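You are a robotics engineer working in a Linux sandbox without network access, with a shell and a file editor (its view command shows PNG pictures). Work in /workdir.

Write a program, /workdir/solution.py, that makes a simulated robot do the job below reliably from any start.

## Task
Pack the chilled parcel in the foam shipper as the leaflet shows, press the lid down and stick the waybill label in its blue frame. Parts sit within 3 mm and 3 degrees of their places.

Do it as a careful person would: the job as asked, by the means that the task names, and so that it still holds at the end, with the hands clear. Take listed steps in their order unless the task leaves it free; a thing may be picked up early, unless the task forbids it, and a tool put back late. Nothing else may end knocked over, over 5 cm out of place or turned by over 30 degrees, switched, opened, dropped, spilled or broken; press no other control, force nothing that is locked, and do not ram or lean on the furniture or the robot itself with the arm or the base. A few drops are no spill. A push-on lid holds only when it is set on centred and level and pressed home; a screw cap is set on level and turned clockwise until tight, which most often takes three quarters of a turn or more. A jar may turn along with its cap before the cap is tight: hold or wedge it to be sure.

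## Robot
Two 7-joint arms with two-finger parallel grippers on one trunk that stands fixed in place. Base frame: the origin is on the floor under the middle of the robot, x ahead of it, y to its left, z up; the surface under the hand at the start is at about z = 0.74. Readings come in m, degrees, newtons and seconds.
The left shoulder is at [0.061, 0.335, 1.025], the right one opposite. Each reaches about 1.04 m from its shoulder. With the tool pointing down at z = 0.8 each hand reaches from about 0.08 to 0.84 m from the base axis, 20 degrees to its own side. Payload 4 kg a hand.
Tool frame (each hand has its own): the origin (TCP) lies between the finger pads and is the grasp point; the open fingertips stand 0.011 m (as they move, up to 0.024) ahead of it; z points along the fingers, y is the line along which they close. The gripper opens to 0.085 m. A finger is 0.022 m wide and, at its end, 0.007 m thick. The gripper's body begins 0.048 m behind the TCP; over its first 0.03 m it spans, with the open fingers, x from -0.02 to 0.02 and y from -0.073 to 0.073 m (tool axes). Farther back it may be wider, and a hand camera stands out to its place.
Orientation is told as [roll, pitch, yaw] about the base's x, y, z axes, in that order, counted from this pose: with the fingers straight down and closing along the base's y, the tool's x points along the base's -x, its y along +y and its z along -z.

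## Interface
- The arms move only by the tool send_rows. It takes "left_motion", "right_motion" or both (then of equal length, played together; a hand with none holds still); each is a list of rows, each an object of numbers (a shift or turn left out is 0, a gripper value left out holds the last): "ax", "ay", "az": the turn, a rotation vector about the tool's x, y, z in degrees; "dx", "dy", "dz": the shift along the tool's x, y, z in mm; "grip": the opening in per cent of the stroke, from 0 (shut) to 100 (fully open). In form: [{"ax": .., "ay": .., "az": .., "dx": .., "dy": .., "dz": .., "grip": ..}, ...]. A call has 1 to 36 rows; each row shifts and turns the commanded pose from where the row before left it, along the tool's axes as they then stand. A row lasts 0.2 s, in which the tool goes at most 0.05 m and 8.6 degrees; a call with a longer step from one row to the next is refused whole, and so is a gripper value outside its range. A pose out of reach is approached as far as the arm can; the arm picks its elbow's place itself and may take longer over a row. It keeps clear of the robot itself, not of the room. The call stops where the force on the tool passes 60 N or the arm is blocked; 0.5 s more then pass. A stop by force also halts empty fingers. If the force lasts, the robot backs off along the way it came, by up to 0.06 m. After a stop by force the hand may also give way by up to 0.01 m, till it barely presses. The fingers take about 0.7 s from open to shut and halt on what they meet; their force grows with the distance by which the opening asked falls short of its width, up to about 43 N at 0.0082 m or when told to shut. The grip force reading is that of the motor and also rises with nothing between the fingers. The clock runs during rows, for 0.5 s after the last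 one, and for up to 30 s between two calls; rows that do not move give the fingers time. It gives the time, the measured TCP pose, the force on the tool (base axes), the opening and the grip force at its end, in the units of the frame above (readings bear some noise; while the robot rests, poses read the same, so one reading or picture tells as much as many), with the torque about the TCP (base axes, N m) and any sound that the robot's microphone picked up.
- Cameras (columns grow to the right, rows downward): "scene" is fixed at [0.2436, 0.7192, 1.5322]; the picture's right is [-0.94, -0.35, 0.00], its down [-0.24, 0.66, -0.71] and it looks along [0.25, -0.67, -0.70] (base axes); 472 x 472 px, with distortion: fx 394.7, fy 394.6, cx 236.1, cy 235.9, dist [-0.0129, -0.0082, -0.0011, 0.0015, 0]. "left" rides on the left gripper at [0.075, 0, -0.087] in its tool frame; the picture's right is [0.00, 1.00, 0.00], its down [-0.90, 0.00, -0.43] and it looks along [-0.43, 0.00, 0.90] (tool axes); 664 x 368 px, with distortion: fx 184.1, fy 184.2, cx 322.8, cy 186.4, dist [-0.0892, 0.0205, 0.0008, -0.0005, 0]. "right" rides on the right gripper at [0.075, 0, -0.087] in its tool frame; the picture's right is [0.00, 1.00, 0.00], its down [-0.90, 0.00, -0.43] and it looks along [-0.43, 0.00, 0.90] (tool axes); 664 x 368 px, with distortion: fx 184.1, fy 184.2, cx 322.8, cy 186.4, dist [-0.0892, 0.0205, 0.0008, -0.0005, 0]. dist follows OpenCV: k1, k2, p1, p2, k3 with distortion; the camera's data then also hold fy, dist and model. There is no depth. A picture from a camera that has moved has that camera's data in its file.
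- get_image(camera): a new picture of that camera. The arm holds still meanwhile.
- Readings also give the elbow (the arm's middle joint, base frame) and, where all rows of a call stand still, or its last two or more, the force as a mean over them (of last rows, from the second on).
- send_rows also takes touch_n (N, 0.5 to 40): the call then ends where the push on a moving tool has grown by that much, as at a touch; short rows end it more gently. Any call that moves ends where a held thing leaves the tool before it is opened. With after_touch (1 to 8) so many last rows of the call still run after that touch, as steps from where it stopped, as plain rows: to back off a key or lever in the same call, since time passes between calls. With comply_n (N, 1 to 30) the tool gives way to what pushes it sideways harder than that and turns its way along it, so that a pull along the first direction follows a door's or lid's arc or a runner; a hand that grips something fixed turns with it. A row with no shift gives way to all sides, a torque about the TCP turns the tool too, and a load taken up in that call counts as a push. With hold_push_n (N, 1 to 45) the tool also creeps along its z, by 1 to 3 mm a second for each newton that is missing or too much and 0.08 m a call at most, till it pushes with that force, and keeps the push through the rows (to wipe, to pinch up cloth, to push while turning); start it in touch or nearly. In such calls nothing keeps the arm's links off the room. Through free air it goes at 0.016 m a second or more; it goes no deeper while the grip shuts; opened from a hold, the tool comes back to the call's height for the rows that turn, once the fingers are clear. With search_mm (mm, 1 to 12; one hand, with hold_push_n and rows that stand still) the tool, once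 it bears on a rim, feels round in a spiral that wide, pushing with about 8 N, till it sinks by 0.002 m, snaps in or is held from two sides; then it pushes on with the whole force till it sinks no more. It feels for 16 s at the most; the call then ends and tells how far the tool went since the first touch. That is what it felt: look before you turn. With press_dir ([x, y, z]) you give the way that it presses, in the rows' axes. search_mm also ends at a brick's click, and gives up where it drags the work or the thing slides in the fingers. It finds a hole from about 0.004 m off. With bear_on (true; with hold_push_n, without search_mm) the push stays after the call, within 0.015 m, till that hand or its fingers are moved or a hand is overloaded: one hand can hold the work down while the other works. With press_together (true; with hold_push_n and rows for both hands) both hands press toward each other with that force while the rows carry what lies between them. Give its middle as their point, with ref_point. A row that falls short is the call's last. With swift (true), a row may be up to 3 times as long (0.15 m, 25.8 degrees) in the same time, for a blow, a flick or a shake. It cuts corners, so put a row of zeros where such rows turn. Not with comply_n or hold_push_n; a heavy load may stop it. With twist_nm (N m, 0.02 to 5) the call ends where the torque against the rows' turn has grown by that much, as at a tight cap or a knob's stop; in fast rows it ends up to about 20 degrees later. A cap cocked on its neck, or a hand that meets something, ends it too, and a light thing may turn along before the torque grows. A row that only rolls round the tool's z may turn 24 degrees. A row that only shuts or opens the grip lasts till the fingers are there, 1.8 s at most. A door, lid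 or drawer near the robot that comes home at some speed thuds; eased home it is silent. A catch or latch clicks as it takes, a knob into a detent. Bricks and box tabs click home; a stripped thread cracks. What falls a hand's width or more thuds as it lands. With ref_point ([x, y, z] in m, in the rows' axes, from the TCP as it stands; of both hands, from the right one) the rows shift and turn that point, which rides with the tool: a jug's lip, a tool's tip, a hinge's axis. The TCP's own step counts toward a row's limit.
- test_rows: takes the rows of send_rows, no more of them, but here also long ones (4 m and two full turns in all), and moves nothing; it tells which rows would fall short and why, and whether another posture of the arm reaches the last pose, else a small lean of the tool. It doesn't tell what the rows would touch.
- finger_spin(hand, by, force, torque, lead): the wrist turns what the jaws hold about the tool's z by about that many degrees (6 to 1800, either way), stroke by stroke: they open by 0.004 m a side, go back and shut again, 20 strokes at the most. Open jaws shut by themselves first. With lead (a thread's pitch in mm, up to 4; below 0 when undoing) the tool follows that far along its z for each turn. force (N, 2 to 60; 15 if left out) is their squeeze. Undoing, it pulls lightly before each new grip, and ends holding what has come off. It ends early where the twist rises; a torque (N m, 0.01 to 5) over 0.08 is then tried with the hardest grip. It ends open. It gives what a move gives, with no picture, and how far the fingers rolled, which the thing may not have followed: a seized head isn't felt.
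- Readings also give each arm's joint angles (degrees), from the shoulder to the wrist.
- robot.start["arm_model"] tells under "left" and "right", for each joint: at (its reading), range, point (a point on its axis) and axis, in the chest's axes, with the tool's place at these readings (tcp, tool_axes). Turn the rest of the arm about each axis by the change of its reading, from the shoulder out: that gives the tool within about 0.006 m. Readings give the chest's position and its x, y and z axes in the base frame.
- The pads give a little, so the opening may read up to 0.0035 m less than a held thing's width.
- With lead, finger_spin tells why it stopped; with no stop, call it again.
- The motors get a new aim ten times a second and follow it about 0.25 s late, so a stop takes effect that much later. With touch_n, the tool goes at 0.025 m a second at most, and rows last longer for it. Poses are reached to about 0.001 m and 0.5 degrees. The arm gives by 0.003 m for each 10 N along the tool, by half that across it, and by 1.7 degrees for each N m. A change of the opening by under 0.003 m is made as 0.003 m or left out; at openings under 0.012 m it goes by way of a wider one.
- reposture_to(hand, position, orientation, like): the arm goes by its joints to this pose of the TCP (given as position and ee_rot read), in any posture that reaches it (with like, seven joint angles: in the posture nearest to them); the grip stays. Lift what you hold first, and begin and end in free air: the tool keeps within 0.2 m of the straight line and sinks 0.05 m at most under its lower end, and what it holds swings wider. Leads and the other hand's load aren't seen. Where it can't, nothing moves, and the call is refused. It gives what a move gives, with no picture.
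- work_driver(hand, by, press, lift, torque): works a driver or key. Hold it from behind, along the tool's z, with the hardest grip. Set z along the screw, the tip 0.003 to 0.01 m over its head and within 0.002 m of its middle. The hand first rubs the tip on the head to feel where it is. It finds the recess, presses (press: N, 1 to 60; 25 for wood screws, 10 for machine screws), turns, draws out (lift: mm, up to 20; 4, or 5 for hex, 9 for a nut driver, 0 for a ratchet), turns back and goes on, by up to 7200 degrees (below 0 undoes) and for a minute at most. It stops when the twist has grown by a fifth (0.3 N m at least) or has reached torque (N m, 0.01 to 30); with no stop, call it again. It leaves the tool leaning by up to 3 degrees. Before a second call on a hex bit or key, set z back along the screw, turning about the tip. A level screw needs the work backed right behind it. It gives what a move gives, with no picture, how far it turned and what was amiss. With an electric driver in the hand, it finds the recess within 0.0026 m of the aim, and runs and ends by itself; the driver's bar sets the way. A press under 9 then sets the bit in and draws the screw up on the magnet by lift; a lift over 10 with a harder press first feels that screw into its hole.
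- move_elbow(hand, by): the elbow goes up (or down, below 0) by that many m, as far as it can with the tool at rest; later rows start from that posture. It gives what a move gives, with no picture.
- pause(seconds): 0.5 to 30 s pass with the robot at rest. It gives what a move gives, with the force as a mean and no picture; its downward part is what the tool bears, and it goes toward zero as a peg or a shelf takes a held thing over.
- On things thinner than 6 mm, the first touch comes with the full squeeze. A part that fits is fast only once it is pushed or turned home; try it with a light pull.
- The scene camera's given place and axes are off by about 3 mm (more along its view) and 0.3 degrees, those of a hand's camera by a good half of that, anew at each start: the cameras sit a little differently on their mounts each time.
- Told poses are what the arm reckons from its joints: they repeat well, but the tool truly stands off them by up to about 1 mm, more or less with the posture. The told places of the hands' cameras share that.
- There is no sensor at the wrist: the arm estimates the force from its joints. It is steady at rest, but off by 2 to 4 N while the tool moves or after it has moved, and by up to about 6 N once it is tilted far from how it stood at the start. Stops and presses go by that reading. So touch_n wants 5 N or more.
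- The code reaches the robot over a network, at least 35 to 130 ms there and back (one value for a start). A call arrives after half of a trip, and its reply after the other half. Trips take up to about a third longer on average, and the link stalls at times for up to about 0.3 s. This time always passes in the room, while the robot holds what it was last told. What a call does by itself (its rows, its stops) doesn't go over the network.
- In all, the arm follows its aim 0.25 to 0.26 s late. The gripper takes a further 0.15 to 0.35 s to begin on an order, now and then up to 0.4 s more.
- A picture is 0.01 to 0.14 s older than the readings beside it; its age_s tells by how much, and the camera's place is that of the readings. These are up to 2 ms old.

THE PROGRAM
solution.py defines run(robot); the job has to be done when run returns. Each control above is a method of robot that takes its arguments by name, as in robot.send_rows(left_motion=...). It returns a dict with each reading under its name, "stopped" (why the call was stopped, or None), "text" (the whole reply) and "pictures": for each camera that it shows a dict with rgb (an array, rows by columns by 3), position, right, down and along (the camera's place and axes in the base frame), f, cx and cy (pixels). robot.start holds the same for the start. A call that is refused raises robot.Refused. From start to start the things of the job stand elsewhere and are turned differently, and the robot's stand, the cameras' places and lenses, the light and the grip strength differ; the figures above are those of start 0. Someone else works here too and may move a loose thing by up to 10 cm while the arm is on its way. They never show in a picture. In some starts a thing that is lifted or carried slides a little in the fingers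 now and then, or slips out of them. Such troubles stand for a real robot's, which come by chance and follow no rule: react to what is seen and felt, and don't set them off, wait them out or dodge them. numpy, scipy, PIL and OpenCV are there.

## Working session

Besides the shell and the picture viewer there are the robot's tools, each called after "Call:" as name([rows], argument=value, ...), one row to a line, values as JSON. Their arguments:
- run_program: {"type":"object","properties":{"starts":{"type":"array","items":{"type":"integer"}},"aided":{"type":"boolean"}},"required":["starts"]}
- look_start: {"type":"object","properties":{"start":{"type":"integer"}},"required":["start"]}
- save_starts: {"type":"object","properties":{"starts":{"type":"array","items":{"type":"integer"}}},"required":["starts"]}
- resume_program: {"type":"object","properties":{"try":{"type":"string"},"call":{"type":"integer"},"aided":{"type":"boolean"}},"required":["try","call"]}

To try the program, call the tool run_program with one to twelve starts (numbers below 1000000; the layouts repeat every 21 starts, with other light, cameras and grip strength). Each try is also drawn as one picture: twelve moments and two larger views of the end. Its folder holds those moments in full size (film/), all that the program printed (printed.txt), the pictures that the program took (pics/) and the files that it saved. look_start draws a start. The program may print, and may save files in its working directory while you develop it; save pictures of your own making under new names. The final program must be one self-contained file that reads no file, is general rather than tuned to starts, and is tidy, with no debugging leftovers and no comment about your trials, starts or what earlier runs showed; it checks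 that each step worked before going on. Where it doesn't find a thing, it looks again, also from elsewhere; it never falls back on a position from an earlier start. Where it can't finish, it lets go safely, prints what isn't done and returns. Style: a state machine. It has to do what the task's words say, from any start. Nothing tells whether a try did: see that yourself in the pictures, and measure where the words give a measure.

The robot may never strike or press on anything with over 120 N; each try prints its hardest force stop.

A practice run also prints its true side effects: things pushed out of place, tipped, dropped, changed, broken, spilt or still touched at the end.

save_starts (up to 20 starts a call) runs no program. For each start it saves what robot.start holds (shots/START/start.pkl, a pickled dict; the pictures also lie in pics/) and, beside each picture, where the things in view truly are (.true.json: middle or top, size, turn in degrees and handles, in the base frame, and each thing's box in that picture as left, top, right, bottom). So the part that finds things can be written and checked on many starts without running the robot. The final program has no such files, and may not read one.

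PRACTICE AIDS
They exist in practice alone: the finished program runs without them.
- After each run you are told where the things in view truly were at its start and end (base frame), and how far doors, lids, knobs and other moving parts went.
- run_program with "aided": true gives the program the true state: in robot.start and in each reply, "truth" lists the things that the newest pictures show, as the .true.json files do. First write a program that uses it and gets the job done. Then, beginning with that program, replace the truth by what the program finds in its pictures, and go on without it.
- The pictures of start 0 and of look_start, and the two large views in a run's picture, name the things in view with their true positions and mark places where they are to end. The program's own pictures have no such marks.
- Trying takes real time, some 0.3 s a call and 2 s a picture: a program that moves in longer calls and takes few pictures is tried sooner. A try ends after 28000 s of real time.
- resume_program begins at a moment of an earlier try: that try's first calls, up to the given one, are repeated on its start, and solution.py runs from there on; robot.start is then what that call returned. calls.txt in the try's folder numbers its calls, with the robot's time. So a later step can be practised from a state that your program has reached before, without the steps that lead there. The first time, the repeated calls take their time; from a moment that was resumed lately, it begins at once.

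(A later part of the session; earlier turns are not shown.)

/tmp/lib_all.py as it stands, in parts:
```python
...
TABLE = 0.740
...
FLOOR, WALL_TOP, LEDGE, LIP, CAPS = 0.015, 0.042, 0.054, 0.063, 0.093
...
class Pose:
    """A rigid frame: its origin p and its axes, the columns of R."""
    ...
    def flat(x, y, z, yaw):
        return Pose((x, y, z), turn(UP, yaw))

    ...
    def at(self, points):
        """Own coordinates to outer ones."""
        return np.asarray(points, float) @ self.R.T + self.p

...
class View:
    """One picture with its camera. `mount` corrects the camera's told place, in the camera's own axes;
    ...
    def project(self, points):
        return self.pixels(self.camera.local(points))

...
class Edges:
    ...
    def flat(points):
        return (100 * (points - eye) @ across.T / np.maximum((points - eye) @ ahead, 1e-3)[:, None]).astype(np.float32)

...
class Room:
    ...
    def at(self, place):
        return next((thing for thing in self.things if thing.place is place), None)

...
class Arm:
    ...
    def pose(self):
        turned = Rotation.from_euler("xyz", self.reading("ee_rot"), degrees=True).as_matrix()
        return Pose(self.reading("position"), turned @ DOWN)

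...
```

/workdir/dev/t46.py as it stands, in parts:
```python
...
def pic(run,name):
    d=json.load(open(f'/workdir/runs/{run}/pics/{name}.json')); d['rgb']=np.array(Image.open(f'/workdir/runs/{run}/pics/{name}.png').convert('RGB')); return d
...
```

View /workdir/v/b124.png

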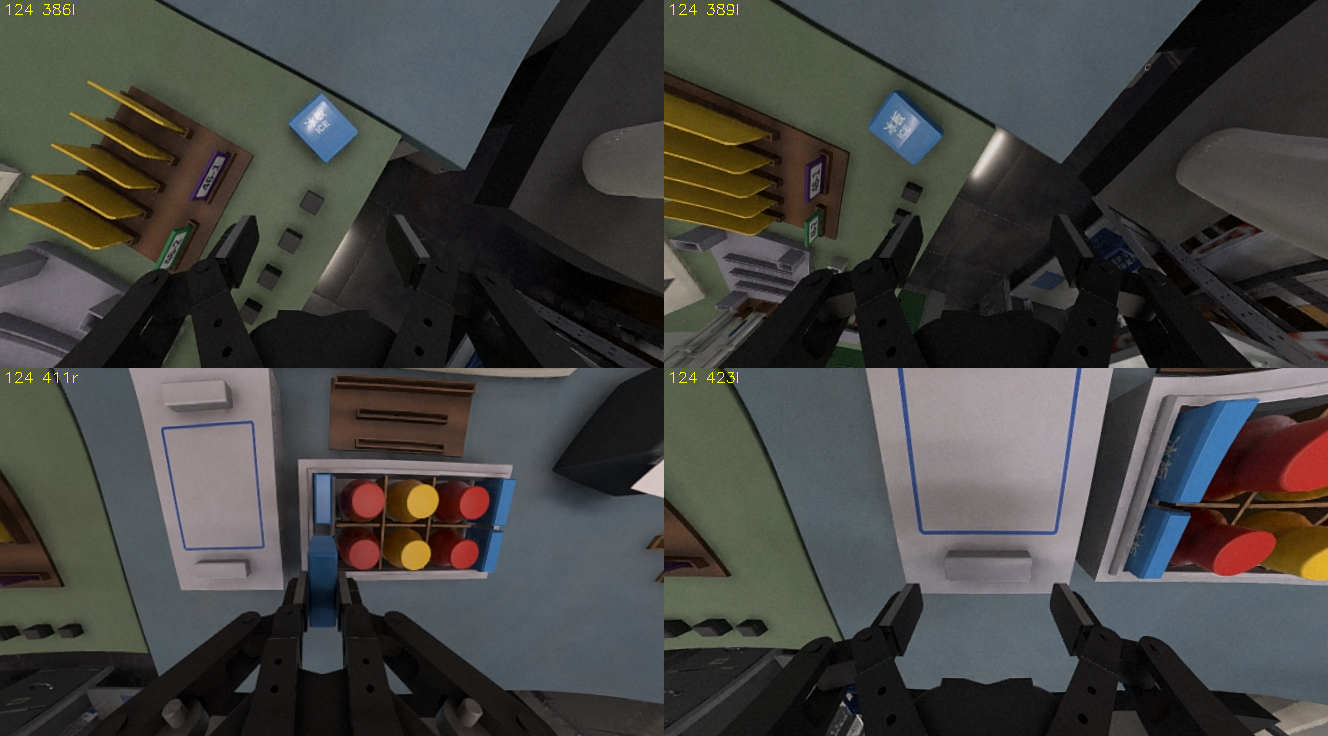

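Call:
run_program(starts=[148,150,132,133,134,136,137,138,144,130,131,140])

```text
start 148: the program ran to its end; ended at 613 s after 393 calls; force stops 0; side effects: none; picture: runs/099_start148/film.png
truly, at the start (base frame, m): foam shipper middle [0.441, -0.019, 0.771], turned 179.0 degrees; long divider middle [0.763, 0.03, 0.767], turned -90.0 degrees; short divider middle [0.725, 0.03, 0.767], turned -90.0 degrees; short divider middle [0.687, 0.03, 0.767], turned -90.0 degrees; chilli sauce bottle middle [0.439, -0.174, 0.779], turned -140.0 degrees; honey bottle middle [0.658, -0.117, 0.779], turned -2.0 degrees; chilli sauce bottle middle [0.584, -0.163, 0.779], turned -13.0 degrees; chilli sauce bottle middle [0.767, -0.371, 0.779], turned -164.0 degrees; honey bottle middle [0.44, -0.34, 0.779], turned -113.0 degrees; chilli sauce bottle middle [0.528, -0.249, 0.779], turned -150.0 degrees; ice brick middle [0.665, 0.395, 0.774], turned -122.0 degrees; ice brick middle [0.877, 0.392, 0.774], turned -53.0 degrees; ice brick middle [0.593, 0.279, 0.774], turned -31.0 degrees; ice brick middle [0.49, 0.157, 0.774], turned -156.0 degrees; foam lid middle [0.399, 0.346, 0.777], turned 25.0 degrees; waybill label middle [0.716, -0.232, 0.815], turned -94.0 degrees
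truly, at the end (base frame, m): foam shipper middle [0.444, -0.017, 0.771], turned 179.0 degrees; foam lid middle [0.445, -0.017, 0.831], turned -1.0 degrees; waybill label middle [0.445, -0.016, 0.85], turned -91.0 degrees; platen roller middle [0.495, -0.52, 0.755], turned -90.0 degrees; print head middle [0.555, -0.5, 0.765], turned -90.0 degrees; roll cover middle [0.66, -0.495, 0.785], turned -90.0 degrees; post cap middle [0.355, 0.639, 0.747], turned -90.0 degrees; code plate middle [0.475, 0.67, 0.763], turned -90.0 degrees; shelf divider middle [0.59, 0.642, 0.768], turned -90.0 degrees; shelf divider middle [0.59, 0.682, 0.768], turned -90.0 degrees; shelf divider middle [0.59, 0.722, 0.768], turned -90.0 degrees; code plate middle [0.475, 0.774, 0.763], turned -90.0 degrees; printer body middle [0.605, -0.723, 0.775], turned -90.0 degrees; shelf divider middle [0.59, 0.762, 0.768], turned -90.0 degrees
The parcel is packed, shut and labelled.

start 150: the program ran to its end; ended at 637 s after 422 calls; force stops 0; side effects: none; picture: runs/099_start150/film.png
truly, at the start (base frame, m): foam shipper middle [0.484, 0.077, 0.771], turned 4.0 degrees; long divider middle [0.763, 0.03, 0.767], turned -90.0 degrees; short divider middle [0.725, 0.03, 0.767], turned -90.0 degrees; short divider middle [0.687, 0.03, 0.767], turned -90.0 degrees; chilli sauce bottle middle [0.618, -0.099, 0.779], turned -72.0 degrees; honey bottle middle [0.698, -0.354, 0.779], turned -131.0 degrees; chilli sauce bottle middle [0.566, -0.195, 0.779], turned -36.0 degrees; chilli sauce bottle middle [0.453, -0.356, 0.779], turned 162.0 degrees; honey bottle middle [0.716, -0.129, 0.779], turned 111.0 degrees; chilli sauce bottle middle [0.425, -0.178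, 0.779], turned 45.0 degrees; ice brick middle [0.335, 0.349, 0.774], turned 142.0 degrees; ice brick middle [0.623, 0.437, 0.774], turned -33.0 degrees; ice brick middle [0.378, 0.236, 0.774], turned 120.0 degrees; ice brick middle [0.858, 0.391, 0.774], turned -126.0 degrees; foam lid middle [0.588, 0.269, 0.777], turned -2.0 degrees; waybill label middle [0.718, -0.24, 0.815], turned -90.0 degrees
truly, at the end (base frame, m): foam shipper middle [0.487, 0.078, 0.771], turned 4.0 degrees; foam lid middle [0.488, 0.079, 0.831], turned 4.0 degrees; waybill label middle [0.488, 0.079, 0.85], turned -86.0 degrees; platen roller middle [0.494, -0.52, 0.755], turned -90.0 degrees; print head middle [0.555, -0.5, 0.765], turned -90.0 degrees; roll cover middle [0.66, -0.495, 0.785], turned -90.0 degrees; post cap middle [0.355, 0.639, 0.747], turned -90.0 degrees; post cap middle [0.355, 0.695, 0.747], turned -90.0 degrees; post cap middle [0.355, 0.751, 0.747], turned -90.0 degrees; printer body middle [0.605, -0.723, 0.775], turned -90.0 degrees
insert: the chilli sauce bottle doesn't go in
insert: the chilli sauce bottle doesn't go in
The parcel is packed, shut and labelled.

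start 132: the program ran to its end; ended at 820 s after 531 calls; force stops 0; side effects: none; picture: runs/099_start132/film.png
truly, at the start (base frame, m): foam shipper middle [0.619, -0.153, 0.771], turned -87.0 degrees; long divider middle [0.813, -0.12, 0.767], turned -90.0 degrees; short divider middle [0.775, -0.12, 0.767], turned -90.0 degrees; short divider middle [0.737, -0.12, 0.767], turned -90.0 degrees; chilli sauce bottle middle [0.399, -0.287, 0.779], turned 169.0 degrees; honey bottle middle [0.464, -0.171, 0.779], turned -19.0 degrees; chilli sauce bottle middle [0.658, -0.412, 0.779], turned 99.0 degrees; chilli sauce bottle middle [0.543, -0.43, 0.779], turned -73.0 degrees; honey bottle middle [0.828, -0.491, 0.779], turned -152.0 degrees; chilli sauce bottle middle [0.361, -0.428, 0.779], turned -17.0 degrees; ice brick middle [0.866, 0.241, 0.774], turned -117.0 degrees; ice brick middle [0.67, 0.291, 0.774], turned -37.0 degrees; ice brick middle [0.743, 0.261, 0.774], turned -73.0 degrees; ice brick middle [0.472, 0.239, 0.774], turned 10.0 degrees; foam lid middle [0.675, 0.131, 0.777], turned 0.0 degrees; waybill label middle [0.777, -0.366, 0.815], turned -84.0 degrees
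truly, at the end (base frame, m): foam shipper middle [0.623, -0.151, 0.771], turned -87.0 degrees; foam lid middle [0.624, -0.15, 0.831], turned -87.0 degrees; waybill label middle [0.624, -0.151, 0.851], turned 3.0 degrees; post cap middle [0.405, 0.489, 0.747], turned -90.0 degrees; code plate middle [0.525, 0.52, 0.763], turned -90.0 degrees; post cap middle [0.405, 0.545, 0.747], turned -90.0 degrees; post cap middle [0.405, 0.601, 0.747], turned -90.0 degrees; code plate middle [0.525, 0.624, 0.763], turned -90.0 degrees; shelf divider middle [0.64, 0.532, 0.768], turned -90.0 degrees; shelf divider middle [0.64, 0.572, 0.768], turned -90.0 degrees; platen roller middle [0.544, -0.67, 0.755], turned -90.0 degrees; print head middle [0.605, -0.65, 0.765], turned -90.0 degrees; shelf divider middle [0.64, 0.612, 0.768], turned -90.0 degrees; shelf divider middle [0.64, 0.652, 0.768], turned -90.0 degrees; roll cover middle [0.71, -0.645, 0.785], turned -90.0 degrees
carry: the honey bottle has slipped out
carry: the right arm was stopped on its way
carry: the left arm was stopped on its way
take: the fingers met something
The parcel is packed, shut and labelled.

start 133: the program ran to its end; ended at 625 s after 393 calls; force stops 0; side effects: none; picture: runs/099_start133/film.png
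truly, at the start (base frame, m): foam shipper middle [0.536, -0.128, 0.771], turned -89.0 degrees; long divider middle [0.763, -0.12, 0.767], turned -90.0 degrees; short divider middle [0.725, -0.12, 0.767], turned -90.0 degrees; short divider middle [0.687, -0.12, 0.767], turned -90.0 degrees; chilli sauce bottle middle [0.388, 0.008, 0.779], turned 46.0 degrees; honey bottle middle [0.343, -0.44, 0.779], turned -149.0 degrees; chilli sauce bottle middle [0.482, -0.318, 0.779], turned -102.0 degrees; chilli sauce bottle middle [0.647, -0.418, 0.779], turned -79.0 degrees; honey bottle middle [0.368, -0.267, 0.779], turned 52.0 degrees; chilli sauce bottle middle [0.542, -0.509, 0.779], turned -150.0 degrees; ice brick middle [0.797, 0.209, 0.774], turned -171.0 degrees; ice brick middle [0.439, 0.265, 0.774], turned -72.0 degrees; ice brick middle [0.735, 0.259, 0.774], turned -137.0 degrees; ice brick middle [0.58, 0.32, 0.774], turned 55.0 degrees; foam lid middle [0.606, 0.12, 0.777], turned 5.0 degrees; waybill label middle [0.782, -0.389, 0.815], turned -88.0 degrees
truly, at the end (base frame, m): foam shipper middle [0.54, -0.127, 0.771], turned -89.0 degrees; foam lid middle [0.54, -0.127, 0.831], turned -89.0 degrees; waybill label middle [0.539, -0.127, 0.85], turned 2.0 degrees; post cap middle [0.355, 0.489, 0.747], turned -90.0 degrees; post cap middle [0.355, 0.545, 0.747], turned -90.0 degrees; post cap middle [0.355, 0.601, 0.747], turned -90.0 degrees; print head middle [0.555, -0.65, 0.765], turned -90.0 degrees; platen roller middle [0.495, -0.67, 0.755], turned -90.0 degrees; roll cover middle [0.66, -0.645, 0.785], turned -90.0 degrees
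The parcel is packed, shut and labelled.

start 134: the program ran to its end; ended at 646 s after 415 calls; force stops 0; side effects: none; picture: runs/099_start134/film.png
truly, at the start (base frame, m): foam shipper middle [0.396, -0.175, 0.771], turned -155.0 degrees; long divider middle [0.763, -0.17, 0.767], turned -90.0 degrees; short divider middle [0.725, -0.17, 0.767], turned -90.0 degrees; short divider middle [0.687, -0.17, 0.767], turned -90.0 degrees; chilli sauce bottle middle [0.652, -0.31, 0.779], turned 106.0 degrees; honey bottle middle [0.629, -0.234, 0.779], turned 3.0 degrees; chilli sauce bottle middle [0.623, -0.573, 0.779], turned 5.0 degrees; chilli sauce bottle middle [0.275, -0.512, 0.779], turned -51.0 degrees; honey bottle middle [0.479, -0.366, 0.779], turned 171.0 degrees; chilli sauce bottle middle [0.558, -0.474, 0.779], turned -10.0 degrees; ice brick middle [0.526, 0.278, 0.774], turned 143.0 degrees; ice brick middle [0.311, 0.149, 0.774], turned 74.0 degrees; ice brick middle [0.706, 0.259, 0.774], turned -171.0 degrees; ice brick middle [0.582, 0.198, 0.774], turned -81.0 degrees; foam lid middle [0.608, 0.068, 0.777], turned -4.0 degrees; waybill label middle [0.705, -0.433, 0.815], turned -122.0 degrees
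truly, at the end (base frame, m): foam shipper middle [0.398, -0.175, 0.771], turned -155.0 degrees; foam lid middle [0.398, -0.176, 0.831], turned -155.0 degrees; waybill label middle [0.399, -0.175, 0.85], turned 114.0 degrees; code plate middle [0.475, 0.47, 0.763], turned -90.0 degrees; post cap middle [0.355, 0.439, 0.747], turned -90.0 degrees; post cap middle [0.355, 0.495, 0.747], turned -90.0 degrees; code plate middle [0.475, 0.574, 0.763], turned -90.0 degrees; post cap middle [0.355, 0.551, 0.747], turned -90.0 degrees; shelf divider middle [0.59, 0.442, 0.768], turned -90.0 degrees; shelf divider middle [0.59, 0.482, 0.768], turned -90.0 degrees; shelf divider middle [0.59, 0.522, 0.768], turned -90.0 degrees; shelf divider middle [0.59, 0.562, 0.768], turned -90.0 degrees; shelf divider middle [0.59, 0.602, 0.768], turned -90.0 degrees; print head middle [0.555, -0.7, 0.765], turned -90.0 degrees; platen roller middle [0.494, -0.72, 0.755], turned -90.0 degrees; label feeder middle [0.72, -0.443, 0.777], turned -122.0 degrees
carry: the right arm was stopped on its way
The parcel is packed, shut and labelled.

start 136: the program ran to its end; ended at 768 s after 493 calls; force stops 0; side effects: none; picture: runs/099_start136/film.png
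truly, at the start (base frame, m): foam shipper middle [0.421, -0.077, 0.771], turned 6.0 degrees; long divider middle [0.763, -0.07, 0.767], turned -90.0 degrees; short divider middle [0.725, -0.07, 0.767], turned -90.0 degrees; short divider middle [0.687, -0.07, 0.767], turned -90.0 degrees; chilli sauce bottle middle [0.604, -0.312, 0.779], turned 128.0 degrees; honey bottle middle [0.357, -0.409, 0.779], turned 121.0 degrees; chilli sauce bottle middle [0.427, -0.305, 0.779], turned 159.0 degrees; chilli sauce bottle middle [0.733, -0.433, 0.779], turned 6.0 degrees; honey bottle middle [0.553, -0.475, 0.779], turned -26.0 degrees; chilli sauce bottle middle [0.623, -0.088, 0.779], turned 74.0 degrees; ice brick middle [0.731, 0.309, 0.774], turned -114.0 degrees; ice brick middle [0.405, 0.085, 0.774], turned -119.0 degrees; ice brick middle [0.884, 0.272, 0.774], turned -55.0 degrees; ice brick middle [0.542, 0.303, 0.774], turned -142.0 degrees; foam lid middle [0.622, 0.157, 0.777], turned 4.0 degrees; waybill label middle [0.74, -0.308, 0.815], turned -92.0 degrees
truly, at the end (base frame, m): foam shipper middle [0.425, -0.077, 0.771], turned 7.0 degrees; foam lid middle [0.426, -0.076, 0.831], turned 7.0 degrees; waybill label middle [0.426, -0.076, 0.85], turned 96.0 degrees; code plate middle [0.475, 0.57, 0.763], turned -90.0 degrees; post cap middle [0.355, 0.539, 0.747], turned -90.0 degrees; post cap middle [0.355, 0.595, 0.747], turned -90.0 degrees; shelf divider middle [0.59, 0.542, 0.768], turned -90.0 degrees; print head middle [0.555, -0.6, 0.765], turned -90.0 degrees; platen roller middle [0.495, -0.62, 0.755], turned -90.0 degrees; shelf divider middle [0.59, 0.582, 0.768], turned -90.0 degrees; post cap middle [0.355, 0.651, 0.747], turned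 -90.0 degrees; code plate middle [0.475, 0.674, 0.763], turned -90.0 degrees; shelf divider middle [0.59, 0.622, 0.768], turned -90.0 degrees; roll cover middle [0.66, -0.595, 0.785], turned -90.0 degrees; label feeder middle [0.758, -0.309, 0.777], turned -92.0 degrees
carry: the right arm was stopped on its way
carry: the right arm was stopped on its way
take: the fingers missed the ice brick
The parcel is packed, shut and labelled.

start 137: the program ran to its end; ended at 630 s after 388 calls; force stops 0; side effects: none; picture: runs/099_start137/film.png
truly, at the start (base frame, m): foam shipper middle [0.581, -0.056, 0.771], turned -87.0 degrees; long divider middle [0.763, -0.07, 0.767], turned -90.0 degrees; short divider middle [0.725, -0.07, 0.767], turned -90.0 degrees; short divider middle [0.687, -0.07, 0.767], turned -90.0 degrees; chilli sauce bottle middle [0.449, -0.336, 0.779], turned 9.0 degrees; honey bottle middle [0.386, -0.065, 0.779], turned 14.0 degrees; chilli sauce bottle middle [0.618, -0.266, 0.779], turned -134.0 degrees; chilli sauce bottle middle [0.558, -0.406, 0.779], turned 14.0 degrees; honey bottle middle [0.471, -0.467, 0.779], turned 118.0 degrees; chilli sauce bottle middle [0.371, -0.156, 0.779], turned 121.0 degrees; ice brick middle [0.428, 0.215, 0.774], turned 25.0 degrees; ice brick middle [0.703, 0.355, 0.774], turned 165.0 degrees; ice brick middle [0.454, 0.335, 0.774], turned 35.0 degrees; ice brick middle [0.589, 0.305, 0.774], turned -77.0 degrees; foam lid middle [0.636, 0.184, 0.777], turned -1.0 degrees; waybill label middle [0.768, -0.368, 0.815], turned -66.0 degrees
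truly, at the end (base frame, m): foam shipper middle [0.586, -0.052, 0.771], turned -87.0 degrees; foam lid middle [0.587, -0.052, 0.831], turned -87.0 degrees; waybill label middle [0.586, -0.052, 0.85], turned 3.0 degrees; code plate middle [0.475, 0.57, 0.763], turned -90.0 degrees; post cap middle [0.355, 0.539, 0.747], turned -90.0 degrees; post cap middle [0.355, 0.595, 0.747], turned -90.0 degrees; shelf divider middle [0.59, 0.542, 0.768], turned -90.0 degrees; print head middle [0.555, -0.6, 0.765], turned -90.0 degrees; platen roller middle [0.495, -0.62, 0.755], turned -90.0 degrees; shelf divider middle [0.59, 0.582, 0.768], turned -90.0 degrees; post cap middle [0.355, 0.651, 0.747], turned -90.0 degrees; code plate middle [0.475, 0.674, 0.763], turned -90.0 degrees; shelf divider middle [0.59, 0.622, 0.768], turned -90.0 degrees; roll cover middle [0.66, -0.595, 0.785], turned -90.0 degrees; shelf divider middle [0.59, 0.662, 0.768], turned -90.0 degrees; shelf divider middle [0.59, 0.702, 0.768], turned -90.0 degrees
The parcel is packed, shut and labelled.

start 138: the program ran to its end; ended at 621 s after 395 calls; force stops 0; side effects: none; picture: runs/099_start138/film.png
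truly, at the start (base frame, m): foam shipper middle [0.504, 0.023, 0.771], turned -13.0 degrees; long divider middle [0.763, 0.03, 0.767], turned -90.0 degrees; short divider middle [0.725, 0.03, 0.767], turned -90.0 degrees; short divider middle [0.687, 0.03, 0.767], turned -90.0 degrees; chilli sauce bottle middle [0.487, -0.173, 0.779], turned 53.0 degrees; honey bottle middle [0.639, -0.15, 0.779], turned -58.0 degrees; chilli sauce bottle middle [0.615, -0.244, 0.779], turned -16.0 degrees; chilli sauce bottle middle [0.56, -0.375, 0.779], turned -68.0 degrees; honey bottle middle [0.361, -0.192, 0.779], turned -28.0 degrees; chilli sauce bottle middle [0.53, -0.288, 0.779], turned 61.0 degrees; ice brick middle [0.444, 0.28, 0.774], turned -101.0 degrees; ice brick middle [0.617, 0.421, 0.774], turned 168.0 degrees; ice brick middle [0.318, 0.375, 0.774], turned 149.0 degrees; ice brick middle [0.472, 0.212, 0.774], turned 53.0 degrees; foam lid middle [0.791, 0.478, 0.777], turned 81.0 degrees; waybill label middle [0.785, -0.251, 0.815], turned -105.0 degrees
truly, at the end (base frame, m): foam shipper middle [0.508, 0.025, 0.771], turned -12.0 degrees; foam lid middle [0.509, 0.025, 0.831], turned -12.0 degrees; waybill label middle [0.508, 0.025, 0.85], turned -103.0 degrees; platen roller middle [0.495, -0.52, 0.755], turned -90.0 degrees; print head middle [0.555, -0.5, 0.765], turned -90.0 degrees; roll cover middle [0.66, -0.495, 0.785], turned -90.0 degrees; post cap middle [0.355, 0.639, 0.747], turned -90.0 degrees; code plate middle [0.475, 0.67, 0.763], turned -90.0 degrees; shelf divider middle [0.59, 0.642, 0.768], turned -90.0 degrees; shelf divider middle [0.59, 0.682, 0.768], turned -90.0 degrees; printer body middle [0.605, -0.723, 0.775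], turned -90.0 degrees
The parcel is packed, shut and labelled.

start 144: the program ran to its end; ended at 611 s after 386 calls; force stops 0; side effects: none; picture: runs/099_start144/film.png
truly, at the start (base frame, m): foam shipper middle [0.477, -0.037, 0.771], turned -171.0 degrees; long divider middle [0.763, -0.07, 0.767], turned -90.0 degrees; short divider middle [0.725, -0.07, 0.767], turned -90.0 degrees; short divider middle [0.687, -0.07, 0.767], turned -90.0 degrees; chilli sauce bottle middle [0.321, -0.244, 0.779], turned -73.0 degrees; honey bottle middle [0.62, -0.342, 0.779], turned 125.0 degrees; chilli sauce bottle middle [0.796, -0.45, 0.779], turned -147.0 degrees; chilli sauce bottle middle [0.366, -0.37, 0.779], turned 87.0 degrees; honey bottle middle [0.368, -0.467, 0.779], turned 117.0 degrees; chilli sauce bottle middle [0.488, -0.245, 0.779], turned -69.0 degrees; ice brick middle [0.737, 0.284, 0.774], turned 39.0 degrees; ice brick middle [0.616, 0.326, 0.774], turned -35.0 degrees; ice brick middle [0.408, 0.351, 0.774], turned -7.0 degrees; ice brick middle [0.678, 0.369, 0.774], turned -27.0 degrees; foam lid middle [0.53, 0.175, 0.777], turned -8.0 degrees; waybill label middle [0.758, -0.33, 0.815], turned -77.0 degrees
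truly, at the end (base frame, m): foam shipper middle [0.48, -0.036, 0.771], turned -171.0 degrees; foam lid middle [0.48, -0.036, 0.831], turned 9.0 degrees; waybill label middle [0.48, -0.036, 0.85], turned -81.0 degrees; post cap middle [0.355, 0.539, 0.747], turned -90.0 degrees; post cap middle [0.355, 0.595, 0.747], turned -90.0 degrees; shelf divider middle [0.59, 0.542, 0.768], turned -90.0 degrees; print head middle [0.555, -0.6, 0.765], turned -90.0 degrees; platen roller middle [0.495, -0.62, 0.755], turned -90.0 degrees; post cap middle [0.355, 0.651, 0.747], turned -90.0 degrees; roll cover middle [0.66, -0.595, 0.785], turned -90.0 degrees
The parcel is packed, shut and labelled.

start 130: the program ran to its end; ended at 629 s after 400 calls; force stops 0; side effects: none; picture: runs/099_start130/film.png
truly, at the start (base frame, m): foam shipper middle [0.556, 0.034, 0.771], turned -90.0 degrees; long divider middle [0.763, 0.03, 0.767], turned -90.0 degrees; short divider middle [0.725, 0.03, 0.767], turned -90.0 degrees; short divider middle [0.687, 0.03, 0.767], turned -90.0 degrees; chilli sauce bottle middle [0.476, -0.171, 0.779], turned 139.0 degrees; honey bottle middle [0.595, -0.167, 0.779], turned -62.0 degrees; chilli sauce bottle middle [0.764, -0.368, 0.779], turned 108.0 degrees; chilli sauce bottle middle [0.347, -0.011, 0.779], turned 45.0 degrees; honey bottle middle [0.388, -0.228, 0.779], turned 58.0 degrees; chilli sauce bottle middle [0.668, -0.373, 0.779], turned 86.0 degrees; ice brick middle [0.417, 0.197, 0.774], turned 110.0 degrees; ice brick middle [0.564, 0.443, 0.774], turned -126.0 degrees; ice brick middle [0.451, 0.461, 0.774], turned 117.0 degrees; ice brick middle [0.699, 0.431, 0.774], turned 29.0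 degrees; foam lid middle [0.633, 0.271, 0.777], turned -1.0 degrees; waybill label middle [0.737, -0.217, 0.815], turned -88.0 degrees
truly, at the end (base frame, m): foam shipper middle [0.56, 0.034, 0.771], turned -90.0 degrees; foam lid middle [0.561, 0.035, 0.831], turned -90.0 degrees; waybill label middle [0.561, 0.034, 0.85], turned 0.0 degrees; platen roller middle [0.495, -0.52, 0.755], turned -90.0 degrees; print head middle [0.555, -0.5, 0.765], turned -90.0 degrees; roll cover middle [0.66, -0.495, 0.785], turned -90.0 degrees; post cap middle [0.355, 0.639, 0.747], turned -90.0 degrees; printer body middle [0.605, -0.723, 0.775], turned -90.0 degrees
The parcel is packed, shut and labelled.

start 131: the program ran to its end; ended at 635 s after 410 calls; force stops 0; side effects: none; picture: runs/099_start131/film.png
truly, at the start (base frame, m): foam shipper middle [0.539, -0.027, 0.771], turned -95.0 degrees; long divider middle [0.763, -0.02, 0.767], turned -90.0 degrees; short divider middle [0.725, -0.02, 0.767], turned -90.0 degrees; short divider middle [0.687, -0.02, 0.767], turned -90.0 degrees; chilli sauce bottle middle [0.53, -0.255, 0.779], turned -171.0 degrees; honey bottle middle [0.381, -0.045, 0.779], turned 51.0 degrees; chilli sauce bottle middle [0.696, -0.179, 0.779], turned 72.0 degrees; chilli sauce bottle middle [0.419, -0.22, 0.779], turned 85.0 degrees; honey bottle middle [0.475, -0.345, 0.779], turned -64.0 degrees; chilli sauce bottle middle [0.572, -0.337, 0.779], turned 145.0 degrees; ice brick middle [0.566, 0.359, 0.774], turned -4.0 degrees; ice brick middle [0.519, 0.387, 0.774], turned 166.0 degrees; ice brick middle [0.797, 0.378, 0.774], turned -60.0 degrees; ice brick middle [0.663, 0.412, 0.774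], turned -3.0 degrees; foam lid middle [0.594, 0.226, 0.777], turned 2.0 degrees; waybill label middle [0.711, -0.316, 0.815], turned -105.0 degrees
truly, at the end (base frame, m): foam shipper middle [0.542, -0.025, 0.771], turned -95.0 degrees; foam lid middle [0.542, -0.024, 0.831], turned -95.0 degrees; waybill label middle [0.542, -0.025, 0.85], turned -5.0 degrees; platen roller middle [0.494, -0.57, 0.755], turned -90.0 degrees; print head middle [0.555, -0.55, 0.765], turned -90.0 degrees; post cap middle [0.355, 0.589, 0.747], turned -90.0 degrees; code plate middle [0.475, 0.62, 0.763], turned -90.0 degrees; shelf divider middle [0.59, 0.592, 0.768], turned -90.0 degrees; post cap middle [0.355, 0.645, 0.747], turned -90.0 degrees; roll cover middle [0.66, -0.545, 0.785], turned -90.0 degrees; shelf divider middle [0.59, 0.632, 0.768], turned -90.0 degrees; post cap middle [0.355, 0.701, 0.747], turned -90.0 degrees; shelf divider middle [0.59, 0.672, 0.768], turned -90.0 degrees; code plate middle [0.475, 0.724, 0.763], turned -90.0 degrees; shelf divider middle [0.59, 0.712, 0.768], turned -90.0 degrees; label feeder middle [0.728, -0.321, 0.777], turned -105.0 degrees
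insert: the short divider doesn't go in
The parcel is packed, shut and labelled.

start 140: the program ran to its end; ended at 618 s after 395 calls; force stops 0; side effects: none; picture: runs/099_start140/film.png
truly, at the start (base frame, m): foam shipper middle [0.505, -0.103, 0.771], turned -91.0 degrees; long divider middle [0.813, -0.12, 0.767], turned -90.0 degrees; short divider middle [0.775, -0.12, 0.767], turned -90.0 degrees; short divider middle [0.737, -0.12, 0.767], turned -90.0 degrees; chilli sauce bottle middle [0.398, -0.418, 0.779], turned -79.0 degrees; honey bottle middle [0.625, -0.316, 0.779], turned -178.0 degrees; chilli sauce bottle middle [0.674, -0.22, 0.779], turned 89.0 degrees; chilli sauce bottle middle [0.831, -0.525, 0.779], turned -141.0 degrees; honey bottle middle [0.654, -0.414, 0.779], turned -18.0 degrees; chilli sauce bottle middle [0.416, -0.31, 0.779], turned 7.0 degrees; ice brick middle [0.526, 0.354, 0.774], turned -40.0 degrees; ice brick middle [0.742, 0.287, 0.774], turned -109.0 degrees; ice brick middle [0.491, 0.219, 0.774], turned -132.0 degrees; ice brick middle [0.614, 0.292, 0.774], turned 164.0 degrees; foam lid middle [0.688, 0.155, 0.777], turned 1.0 degrees; waybill label middle [0.768, -0.39, 0.815], turned -90.0 degrees
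truly, at the end (base frame, m): foam shipper middle [0.51, -0.103, 0.771], turned -91.0 degrees; foam lid middle [0.511, -0.102, 0.831], turned -91.0 degrees; waybill label middle [0.511, -0.103, 0.85], turned -1.0 degrees; post cap middle [0.405, 0.489, 0.747], turned -90.0 degrees; code plate middle [0.525, 0.52, 0.763], turned -90.0 degrees; post cap middle [0.405, 0.545, 0.747], turned -90.0 degrees; post cap middle [0.405, 0.601, 0.747], turned -90.0 degrees; code plate middle [0.525, 0.624, 0.763], turned -90.0 degrees; shelf divider middle [0.64, 0.492, 0.768], turned -90.0 degrees; shelf divider middle [0.64, 0.532, 0.768], turned -90.0 degrees; shelf divider middle [0.64, 0.572, 0.768], turned -90.0 degrees; platen roller middle [0.545, -0.67, 0.755], turned -90.0 degrees; print head middle [0.605, -0.65, 0.765], turned -90.0 degrees; shelf divider middle [0.64, 0.612, 0.768], turned -90.0 degrees; shelf divider middle [0.64, 0.652, 0.768], turned -90.0 degrees; roll cover middle [0.71, -0.645, 0.785], turned -90.0 degrees
The parcel is packed, shut and labelled.
```

```bash
cd /workdir/dev; python3 t57.py 099 148:0.444,-0.017,179 150:0.487,0.078,4 132:0.623,-0.151,-87 133:0.54,-0.127,-89 134:0.398,-0.175,-155 136:0.425,-0.077,7 137:0.586,-0.052,-87 138:0.508,0.025,-12 144:0.48,-0.036,-171 130:0.56,0.034,-90 131:0.542,-0.025,-95 140:0.51,-0.103,-91
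```

```text
(no output)
```

View /workdir/v/open.png

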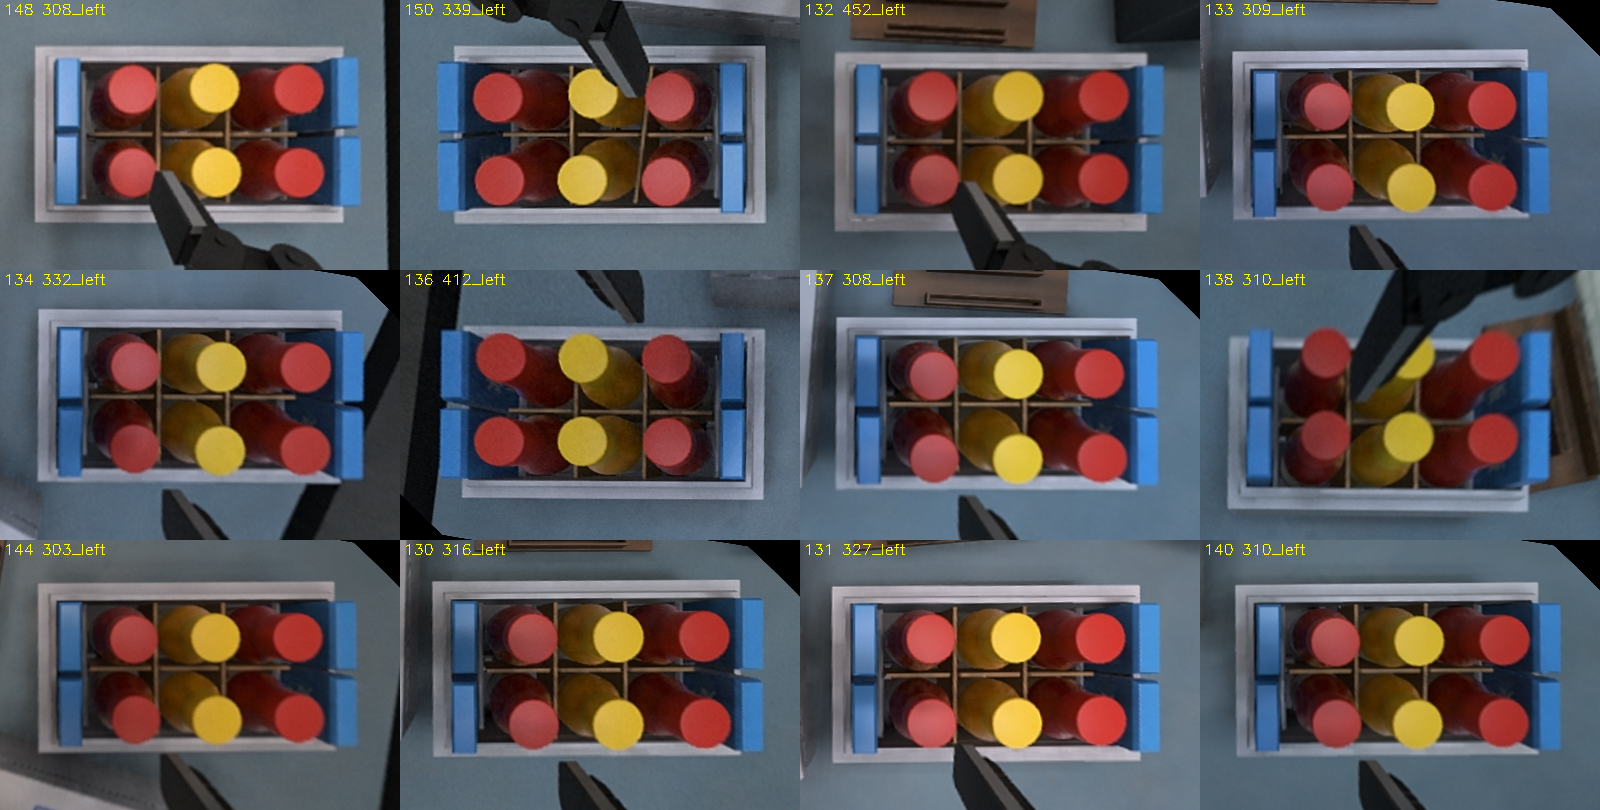

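View /workdir/v/shut.png

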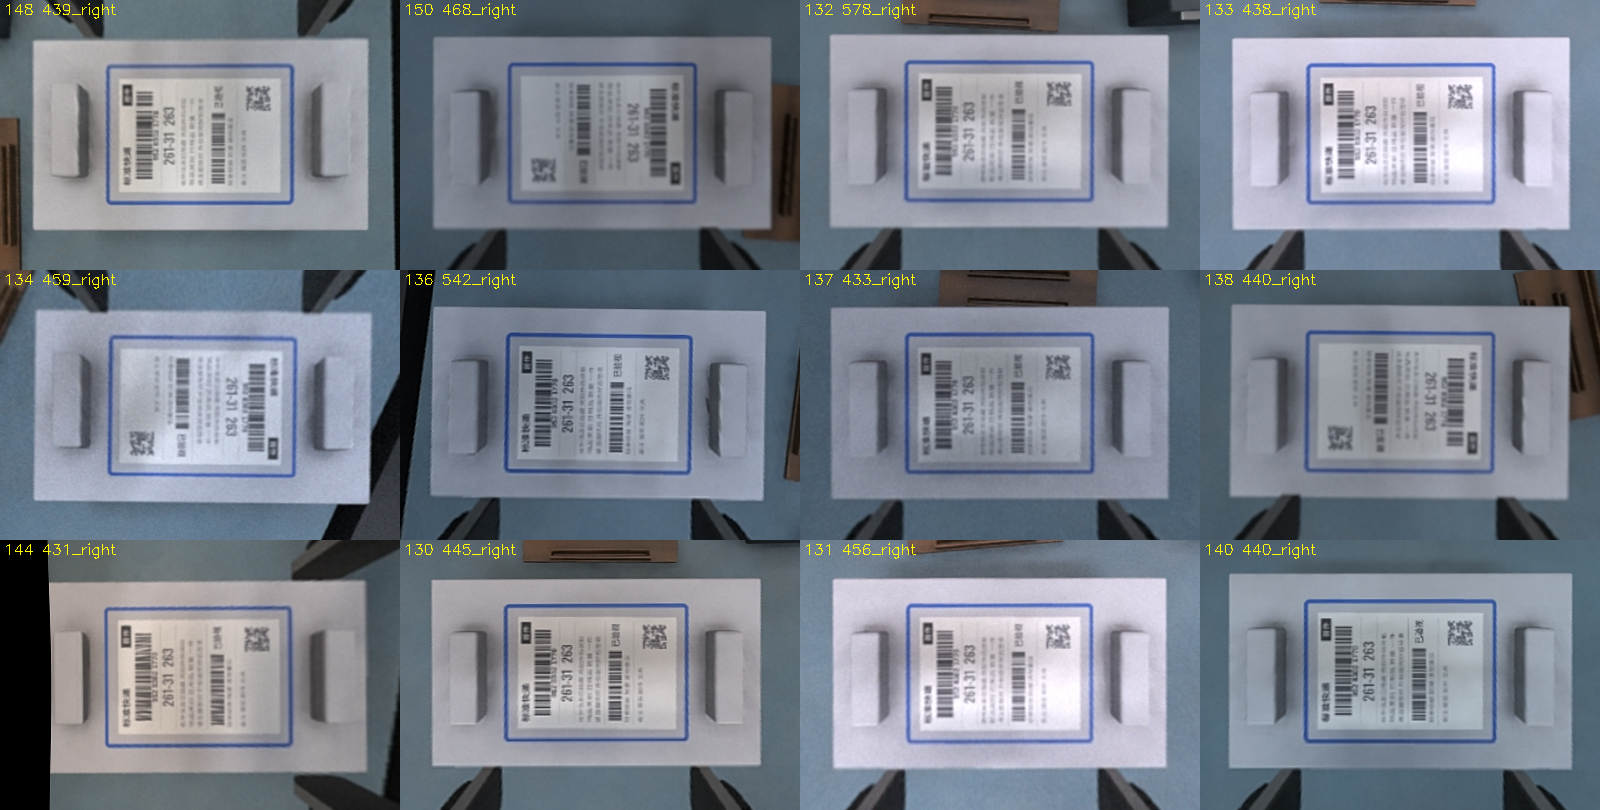

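```bash
cd /workdir; ls runs/099_start150/pics/*.png | sed 's/.*\///; s/_left.png/l/; s/_right.png/r/' | tr '\n' ' '; echo; cat src/p68_find.py | sed -n '1,200p' | grep -n "def " ; sed -n '/^def stands_packed/,/^def /p' src/p68_find.py; sed -n 1,100p src/p60_plan.py; cat dev/t46.py | head -20
```

```text
000l 000r 000_scene.png 006l 010l 013l 017l 021l 024l 030r 034r 037r 041r 045r 048r 055l 065l 073l 077l 086l 094l 098l 107l 114l 121r 129r 136r 139r 149r 156r 159r 162r 165r 168r 172r 175r 183r 191r 194r 203r 210r 213r 221r 228r 232r 239r 247r 254r 261r 269l 276l 283l 286l 293l 300l 304l 312l 318l 323l 331l 339l 342l 351l 362l 377l 382r 391r 395l 399l 401l 403l 465r 468r 
11:def around(pose, radius):
15:def racked(rack, views):
22:def find_rack(views):
30:def find_leaflet(rack, views):
43:def spot_shipper(views):
51:def sight_shipper(room, views, guesses=()):
65:def find_lid(views, last):
75:def locate(room, thing, views, radius=0.14):
95:def stands_packed(thing, view):
101:def align_on_finger(view, tool, opening):
def stands_packed(thing, view):
    """Tells whether this view shows a packed part in its place."""
    fit = Fit(thing.kind.top_shape, thing.pose, [view], reaches=(6, 3, 2))
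    return fit.good(0.72 if thing.kind in DIVIDERS else CROWDED) and apart(fit.pose, thing.pose) < 0.004


def align_on_finger(view, tool, opening):


# ---------------------------------------------------------------- grasps and places

class Place:
    """Where a part belongs, in the shipper's axes; it passes the rim shifted by `bias`.
    A place that isn't `packed` is a spot elsewhere, in the base's axes."""

    def __init__(self, kind, pose, bias=(0, 0, 0), packed=True):
        self.kind, self.pose, self.bias, self.packed = kind, pose, np.array(bias, float), packed


PACKING = ([Place(LONG_DIVIDER, Pose.flat(0, 0, FLOOR, 0))]
           + [Place(SHORT_DIVIDER, Pose.flat(0.030 * a, 0, FLOOR, 90)) for a in SIDES]
           + [Place(HONEY, Pose.flat(0, 0.0302 * b, FLOOR, 0)) for b in SIDES]
           + [Place(CHILLI, Pose.flat(0.0602 * a, 0.0302 * b, FLOOR, 0)) for a in SIDES for b in SIDES]
           + [Place(BRICK, Pose.flat(0.1075 * a, 0.030 * b, FLOOR, 90), (-0.002 * a, -0.0005 * b, 0))
              for a in SIDES for b in SIDES]
           + [Place(LID, Pose.flat(0, 0, LEDGE, 0))])
LID_PLACE = PACKING[-1]
LABEL_PLACE = Place(LABEL, Pose.flat(0, 0, LEDGE + LID_TOP, 0))


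class Grasp:
    """A way to hold a thing across its `width`: `tool` is the hand's pose in the thing's axes, once the fingers have
    `tipped` it square to the pads. They come over it by `depth` at their `opening`, and let go to `release`."""

    def __init__(self, tool, width, opening, release, depth, cost, tipped):
        self.tool, self.width, self.opening, self.release = tool, width, opening, release
        self.depth, self.cost, self.tipped = depth, cost, tipped

    def on(self, thing):
        """The hand's pose as it takes the thing."""
        return thing.pose @ self.tipped @ self.tool


def top_grasp(kind, width, opening, release, low, side, pitch, x=0.0, lean=0.0, cost=0.0, pivot=0.0):
    """The pads meet the thing at `x` along it and reach from the height `low` up to its top; `side` and `pitch`
    turn the hand in the thing's axes; the fingers may tip the thing by `lean` about the height `pivot`."""
    axes, swing, depth = hand_axes(side, pitch), np.radians(pitch), kind.height - low
    back = depth / 2 * np.cos(swing)
    contact = np.array([x, 0, low + back * np.cos(swing) + 0.011 * abs(np.sin(swing))])
    cost += abs(pitch) / 12 + (pitch / 30) ** 2 + (pitch < 0) + abs(lean) / 3
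    return Grasp(Pose(contact - (tip_ahead(width) - back) * axes[:, 2], axes), width, opening, release, depth, cost,
                 Pose(pivot * UP, turn((1, 0, 0), lean)) @ Pose(-pivot * UP))


def divider_grasps(kind, offsets):
    return [top_grasp(kind, 0.003, 0.020, 0.014, low, side, pitch, x, lean, cost)
            for low, cost in ((0.014, 0), (0.022, 8)) for side in (0, 180) for x in offsets
            for pitch in (0, 12, 24, 33, 42, -12, -24) for lean in (0, 3, -3, 6, -6, 9, -9)]


def bottle_grasps(kind):
    return [top_grasp(kind, 0.035, 0.055, 0.047, 0.059, side, pitch) for side in range(0, 360, 30)
            for pitch in (0, 12, 24, 36, -15, -30)]


PITCHES = (0, 10, 20, 30, 40, -10, -20, -30)
GRASPS = {
    LONG_DIVIDER: divider_grasps(LONG_DIVIDER, (0.0,)),
    SHORT_DIVIDER: divider_grasps(SHORT_DIVIDER, (-0.030, -0.021, 0.021, 0.030)),
    CHILLI: bottle_grasps(CHILLI),
    HONEY: bottle_grasps(HONEY),
    BRICK: [top_grasp(BRICK, 0.019, opening, 0.026, 0.0495, side, pitch, x, cost=cost)
            for side in (0, 180) for pitch in PITCHES
            for opening, x, cost in ((0.036, 0, 0), (0.031, -0.015, 6), (0.031, 0.015, 6))],
    LID: [top_grasp(LID, 0.041, FULL_OPENING, FULL_OPENING, LID_TOP + 0.001, side, pitch, x) for side in (0, 180)
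          for x in (-HANDLE_AT, HANDLE_AT) for pitch in PITCHES],
}
# Grasps that only serve to set a thing down nearer by.
SPARE_GRASPS = {
    BRICK: [top_grasp(BRICK, 0.055, 0.075, 0.07, 0.04, side, pitch) for side in (90, 270) for pitch in PITCHES]
    + [top_grasp(BRICK, 0.019, 0.036, 0.03, 0.0495, side, pitch, x, lean, pivot=0.059)
       for side in (0, 180) for pitch in (0, 20, 35) for x in (0, -0.015, 0.015) for lean in (-20, 20)],
}


class Plan:
    """One part's move: the arm and grasp that take it, and its place, turned by `spin`.
    A plan with a `sequel` ends where the other hand takes the part over. The hold on a fallen divider is `unsure`."""

    def __init__(self, arm, thing, grasp, place, spin, cost):
        self.arm, self.thing, self.grasp, self.place, self.spin, self.cost = arm, thing, grasp, place, spin, cost
        self.in_hand, self.release, self.tries, self.searches = grasp.tool.inv(), grasp.release, 0, 0
        self.sequel, self.unsure = None, thing.fallen and thing.kind in DIVIDERS

    def pick(self):
        return self.grasp.on(self.thing)

    def before(self, room_to_spare):
        """The hand's pose before it comes over the thing."""
        pick = self.pick()
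        return pick.moved((-pick.R[:, 2] if self.thing.fallen else UP) * (self.grasp.depth + room_to_spare))

    def note_hold(self, tool):
        """Notes where the thing sits in fingers that have shut on it at this pose: they square it to the pads."""
        self.in_hand.p[[0, 2]] = tool.local(self.thing.pose.p)[[0, 2]]

    def note_slide(self, view, shape):
from off import *
from PIL import Image
def pic(run,name):
    d=json.load(open(f'/workdir/runs/{run}/pics/{name}.json')); d['rgb']=np.array(Image.open(f'/workdir/runs/{run}/pics/{name}.png').convert('RGB')); return d
def survey(run):
    names=[os.path.basename(f)[:-5] for f in sorted(glob.glob(f'/workdir/runs/{run}/pics/*.json')) if '000_' not in f][:12]
    views=[];gains={}
    for h in ('right','left'):
        vs=[View(pic(run,n)) for n in names if n.endswith(h)]
        for v in vs:
            tool=v.told@Pose(R=np.column_stack([(0,1,0),(-0.9,0,-0.43),(-0.43,0,0.9)])/np.array([1,.9974,.9974]),p=CAMERA_AT).inv()
            v.hide_fingers(tool,0.085); v.tool=tool
        g=(TABLE_COLOUR/np.median(np.vstack([v.table_colours() for v in vs[:3]]),0)).astype(np.float32); gains[h]=g
        for v in vs: v.rgb*=g
        views+=vs
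    return views,gains
if __name__=='__main__':
    run=sys.argv[1]
    views,gains=survey(run)
    rack=find_rack(views); print(rack.p,rack.yaw)
```

```bash
cd /workdir/dev; cat > t71.py <<'E'
# t71.py RUN x,y,yaw names... : rectified views of the open shipper at the dividers' top
from t46 import *
run=sys.argv[1]; x,y,yaw=map(float,sys.argv[2].split(',')); pose=Pose.flat(x,y,TABLE,yaw); L=[]
def crop(v,pose,z,size=(400,250)):
    xs=np.linspace(-0.128,0.128,size[0]); ys=np.linspace(0.08,-0.08,size[1])
    P=pose.at(np.stack(np.meshgrid(xs,ys,[z]),-1)[:,:,0]); uv=v.project(P).astype(np.float32)
    return cv2.remap(np.clip(v.rgb*1.3,0,255).astype(np.uint8),uv[...,0],uv[...,1],cv2.INTER_CUBIC)
for n in sys.argv[3:]:
    v=View(pic(run,n[:3]+('_left' if n[3]=='l' else '_right')))
    im=np.ascontiguousarray(crop(v,pose,FLOOR+0.044)[...,::-1]); cv2.putText(im,n,(3,14),0,0.5,(0,255,255)); L.append(im)
while len(L)%4: L.append(0*L[0])
cv2.imwrite('/workdir/v/seq.png',np.vstack([np.hstack(L[i:i+4]) for i in range(0,len(L),4)]))
E
python3 t71.py 099_start150 0.484,0.077,4 094l 114l 136r 149r 156r 165r 175r 191r 210r 228r 239r 247r 254r 261r 283l 339l
```

```text
(no output)
```

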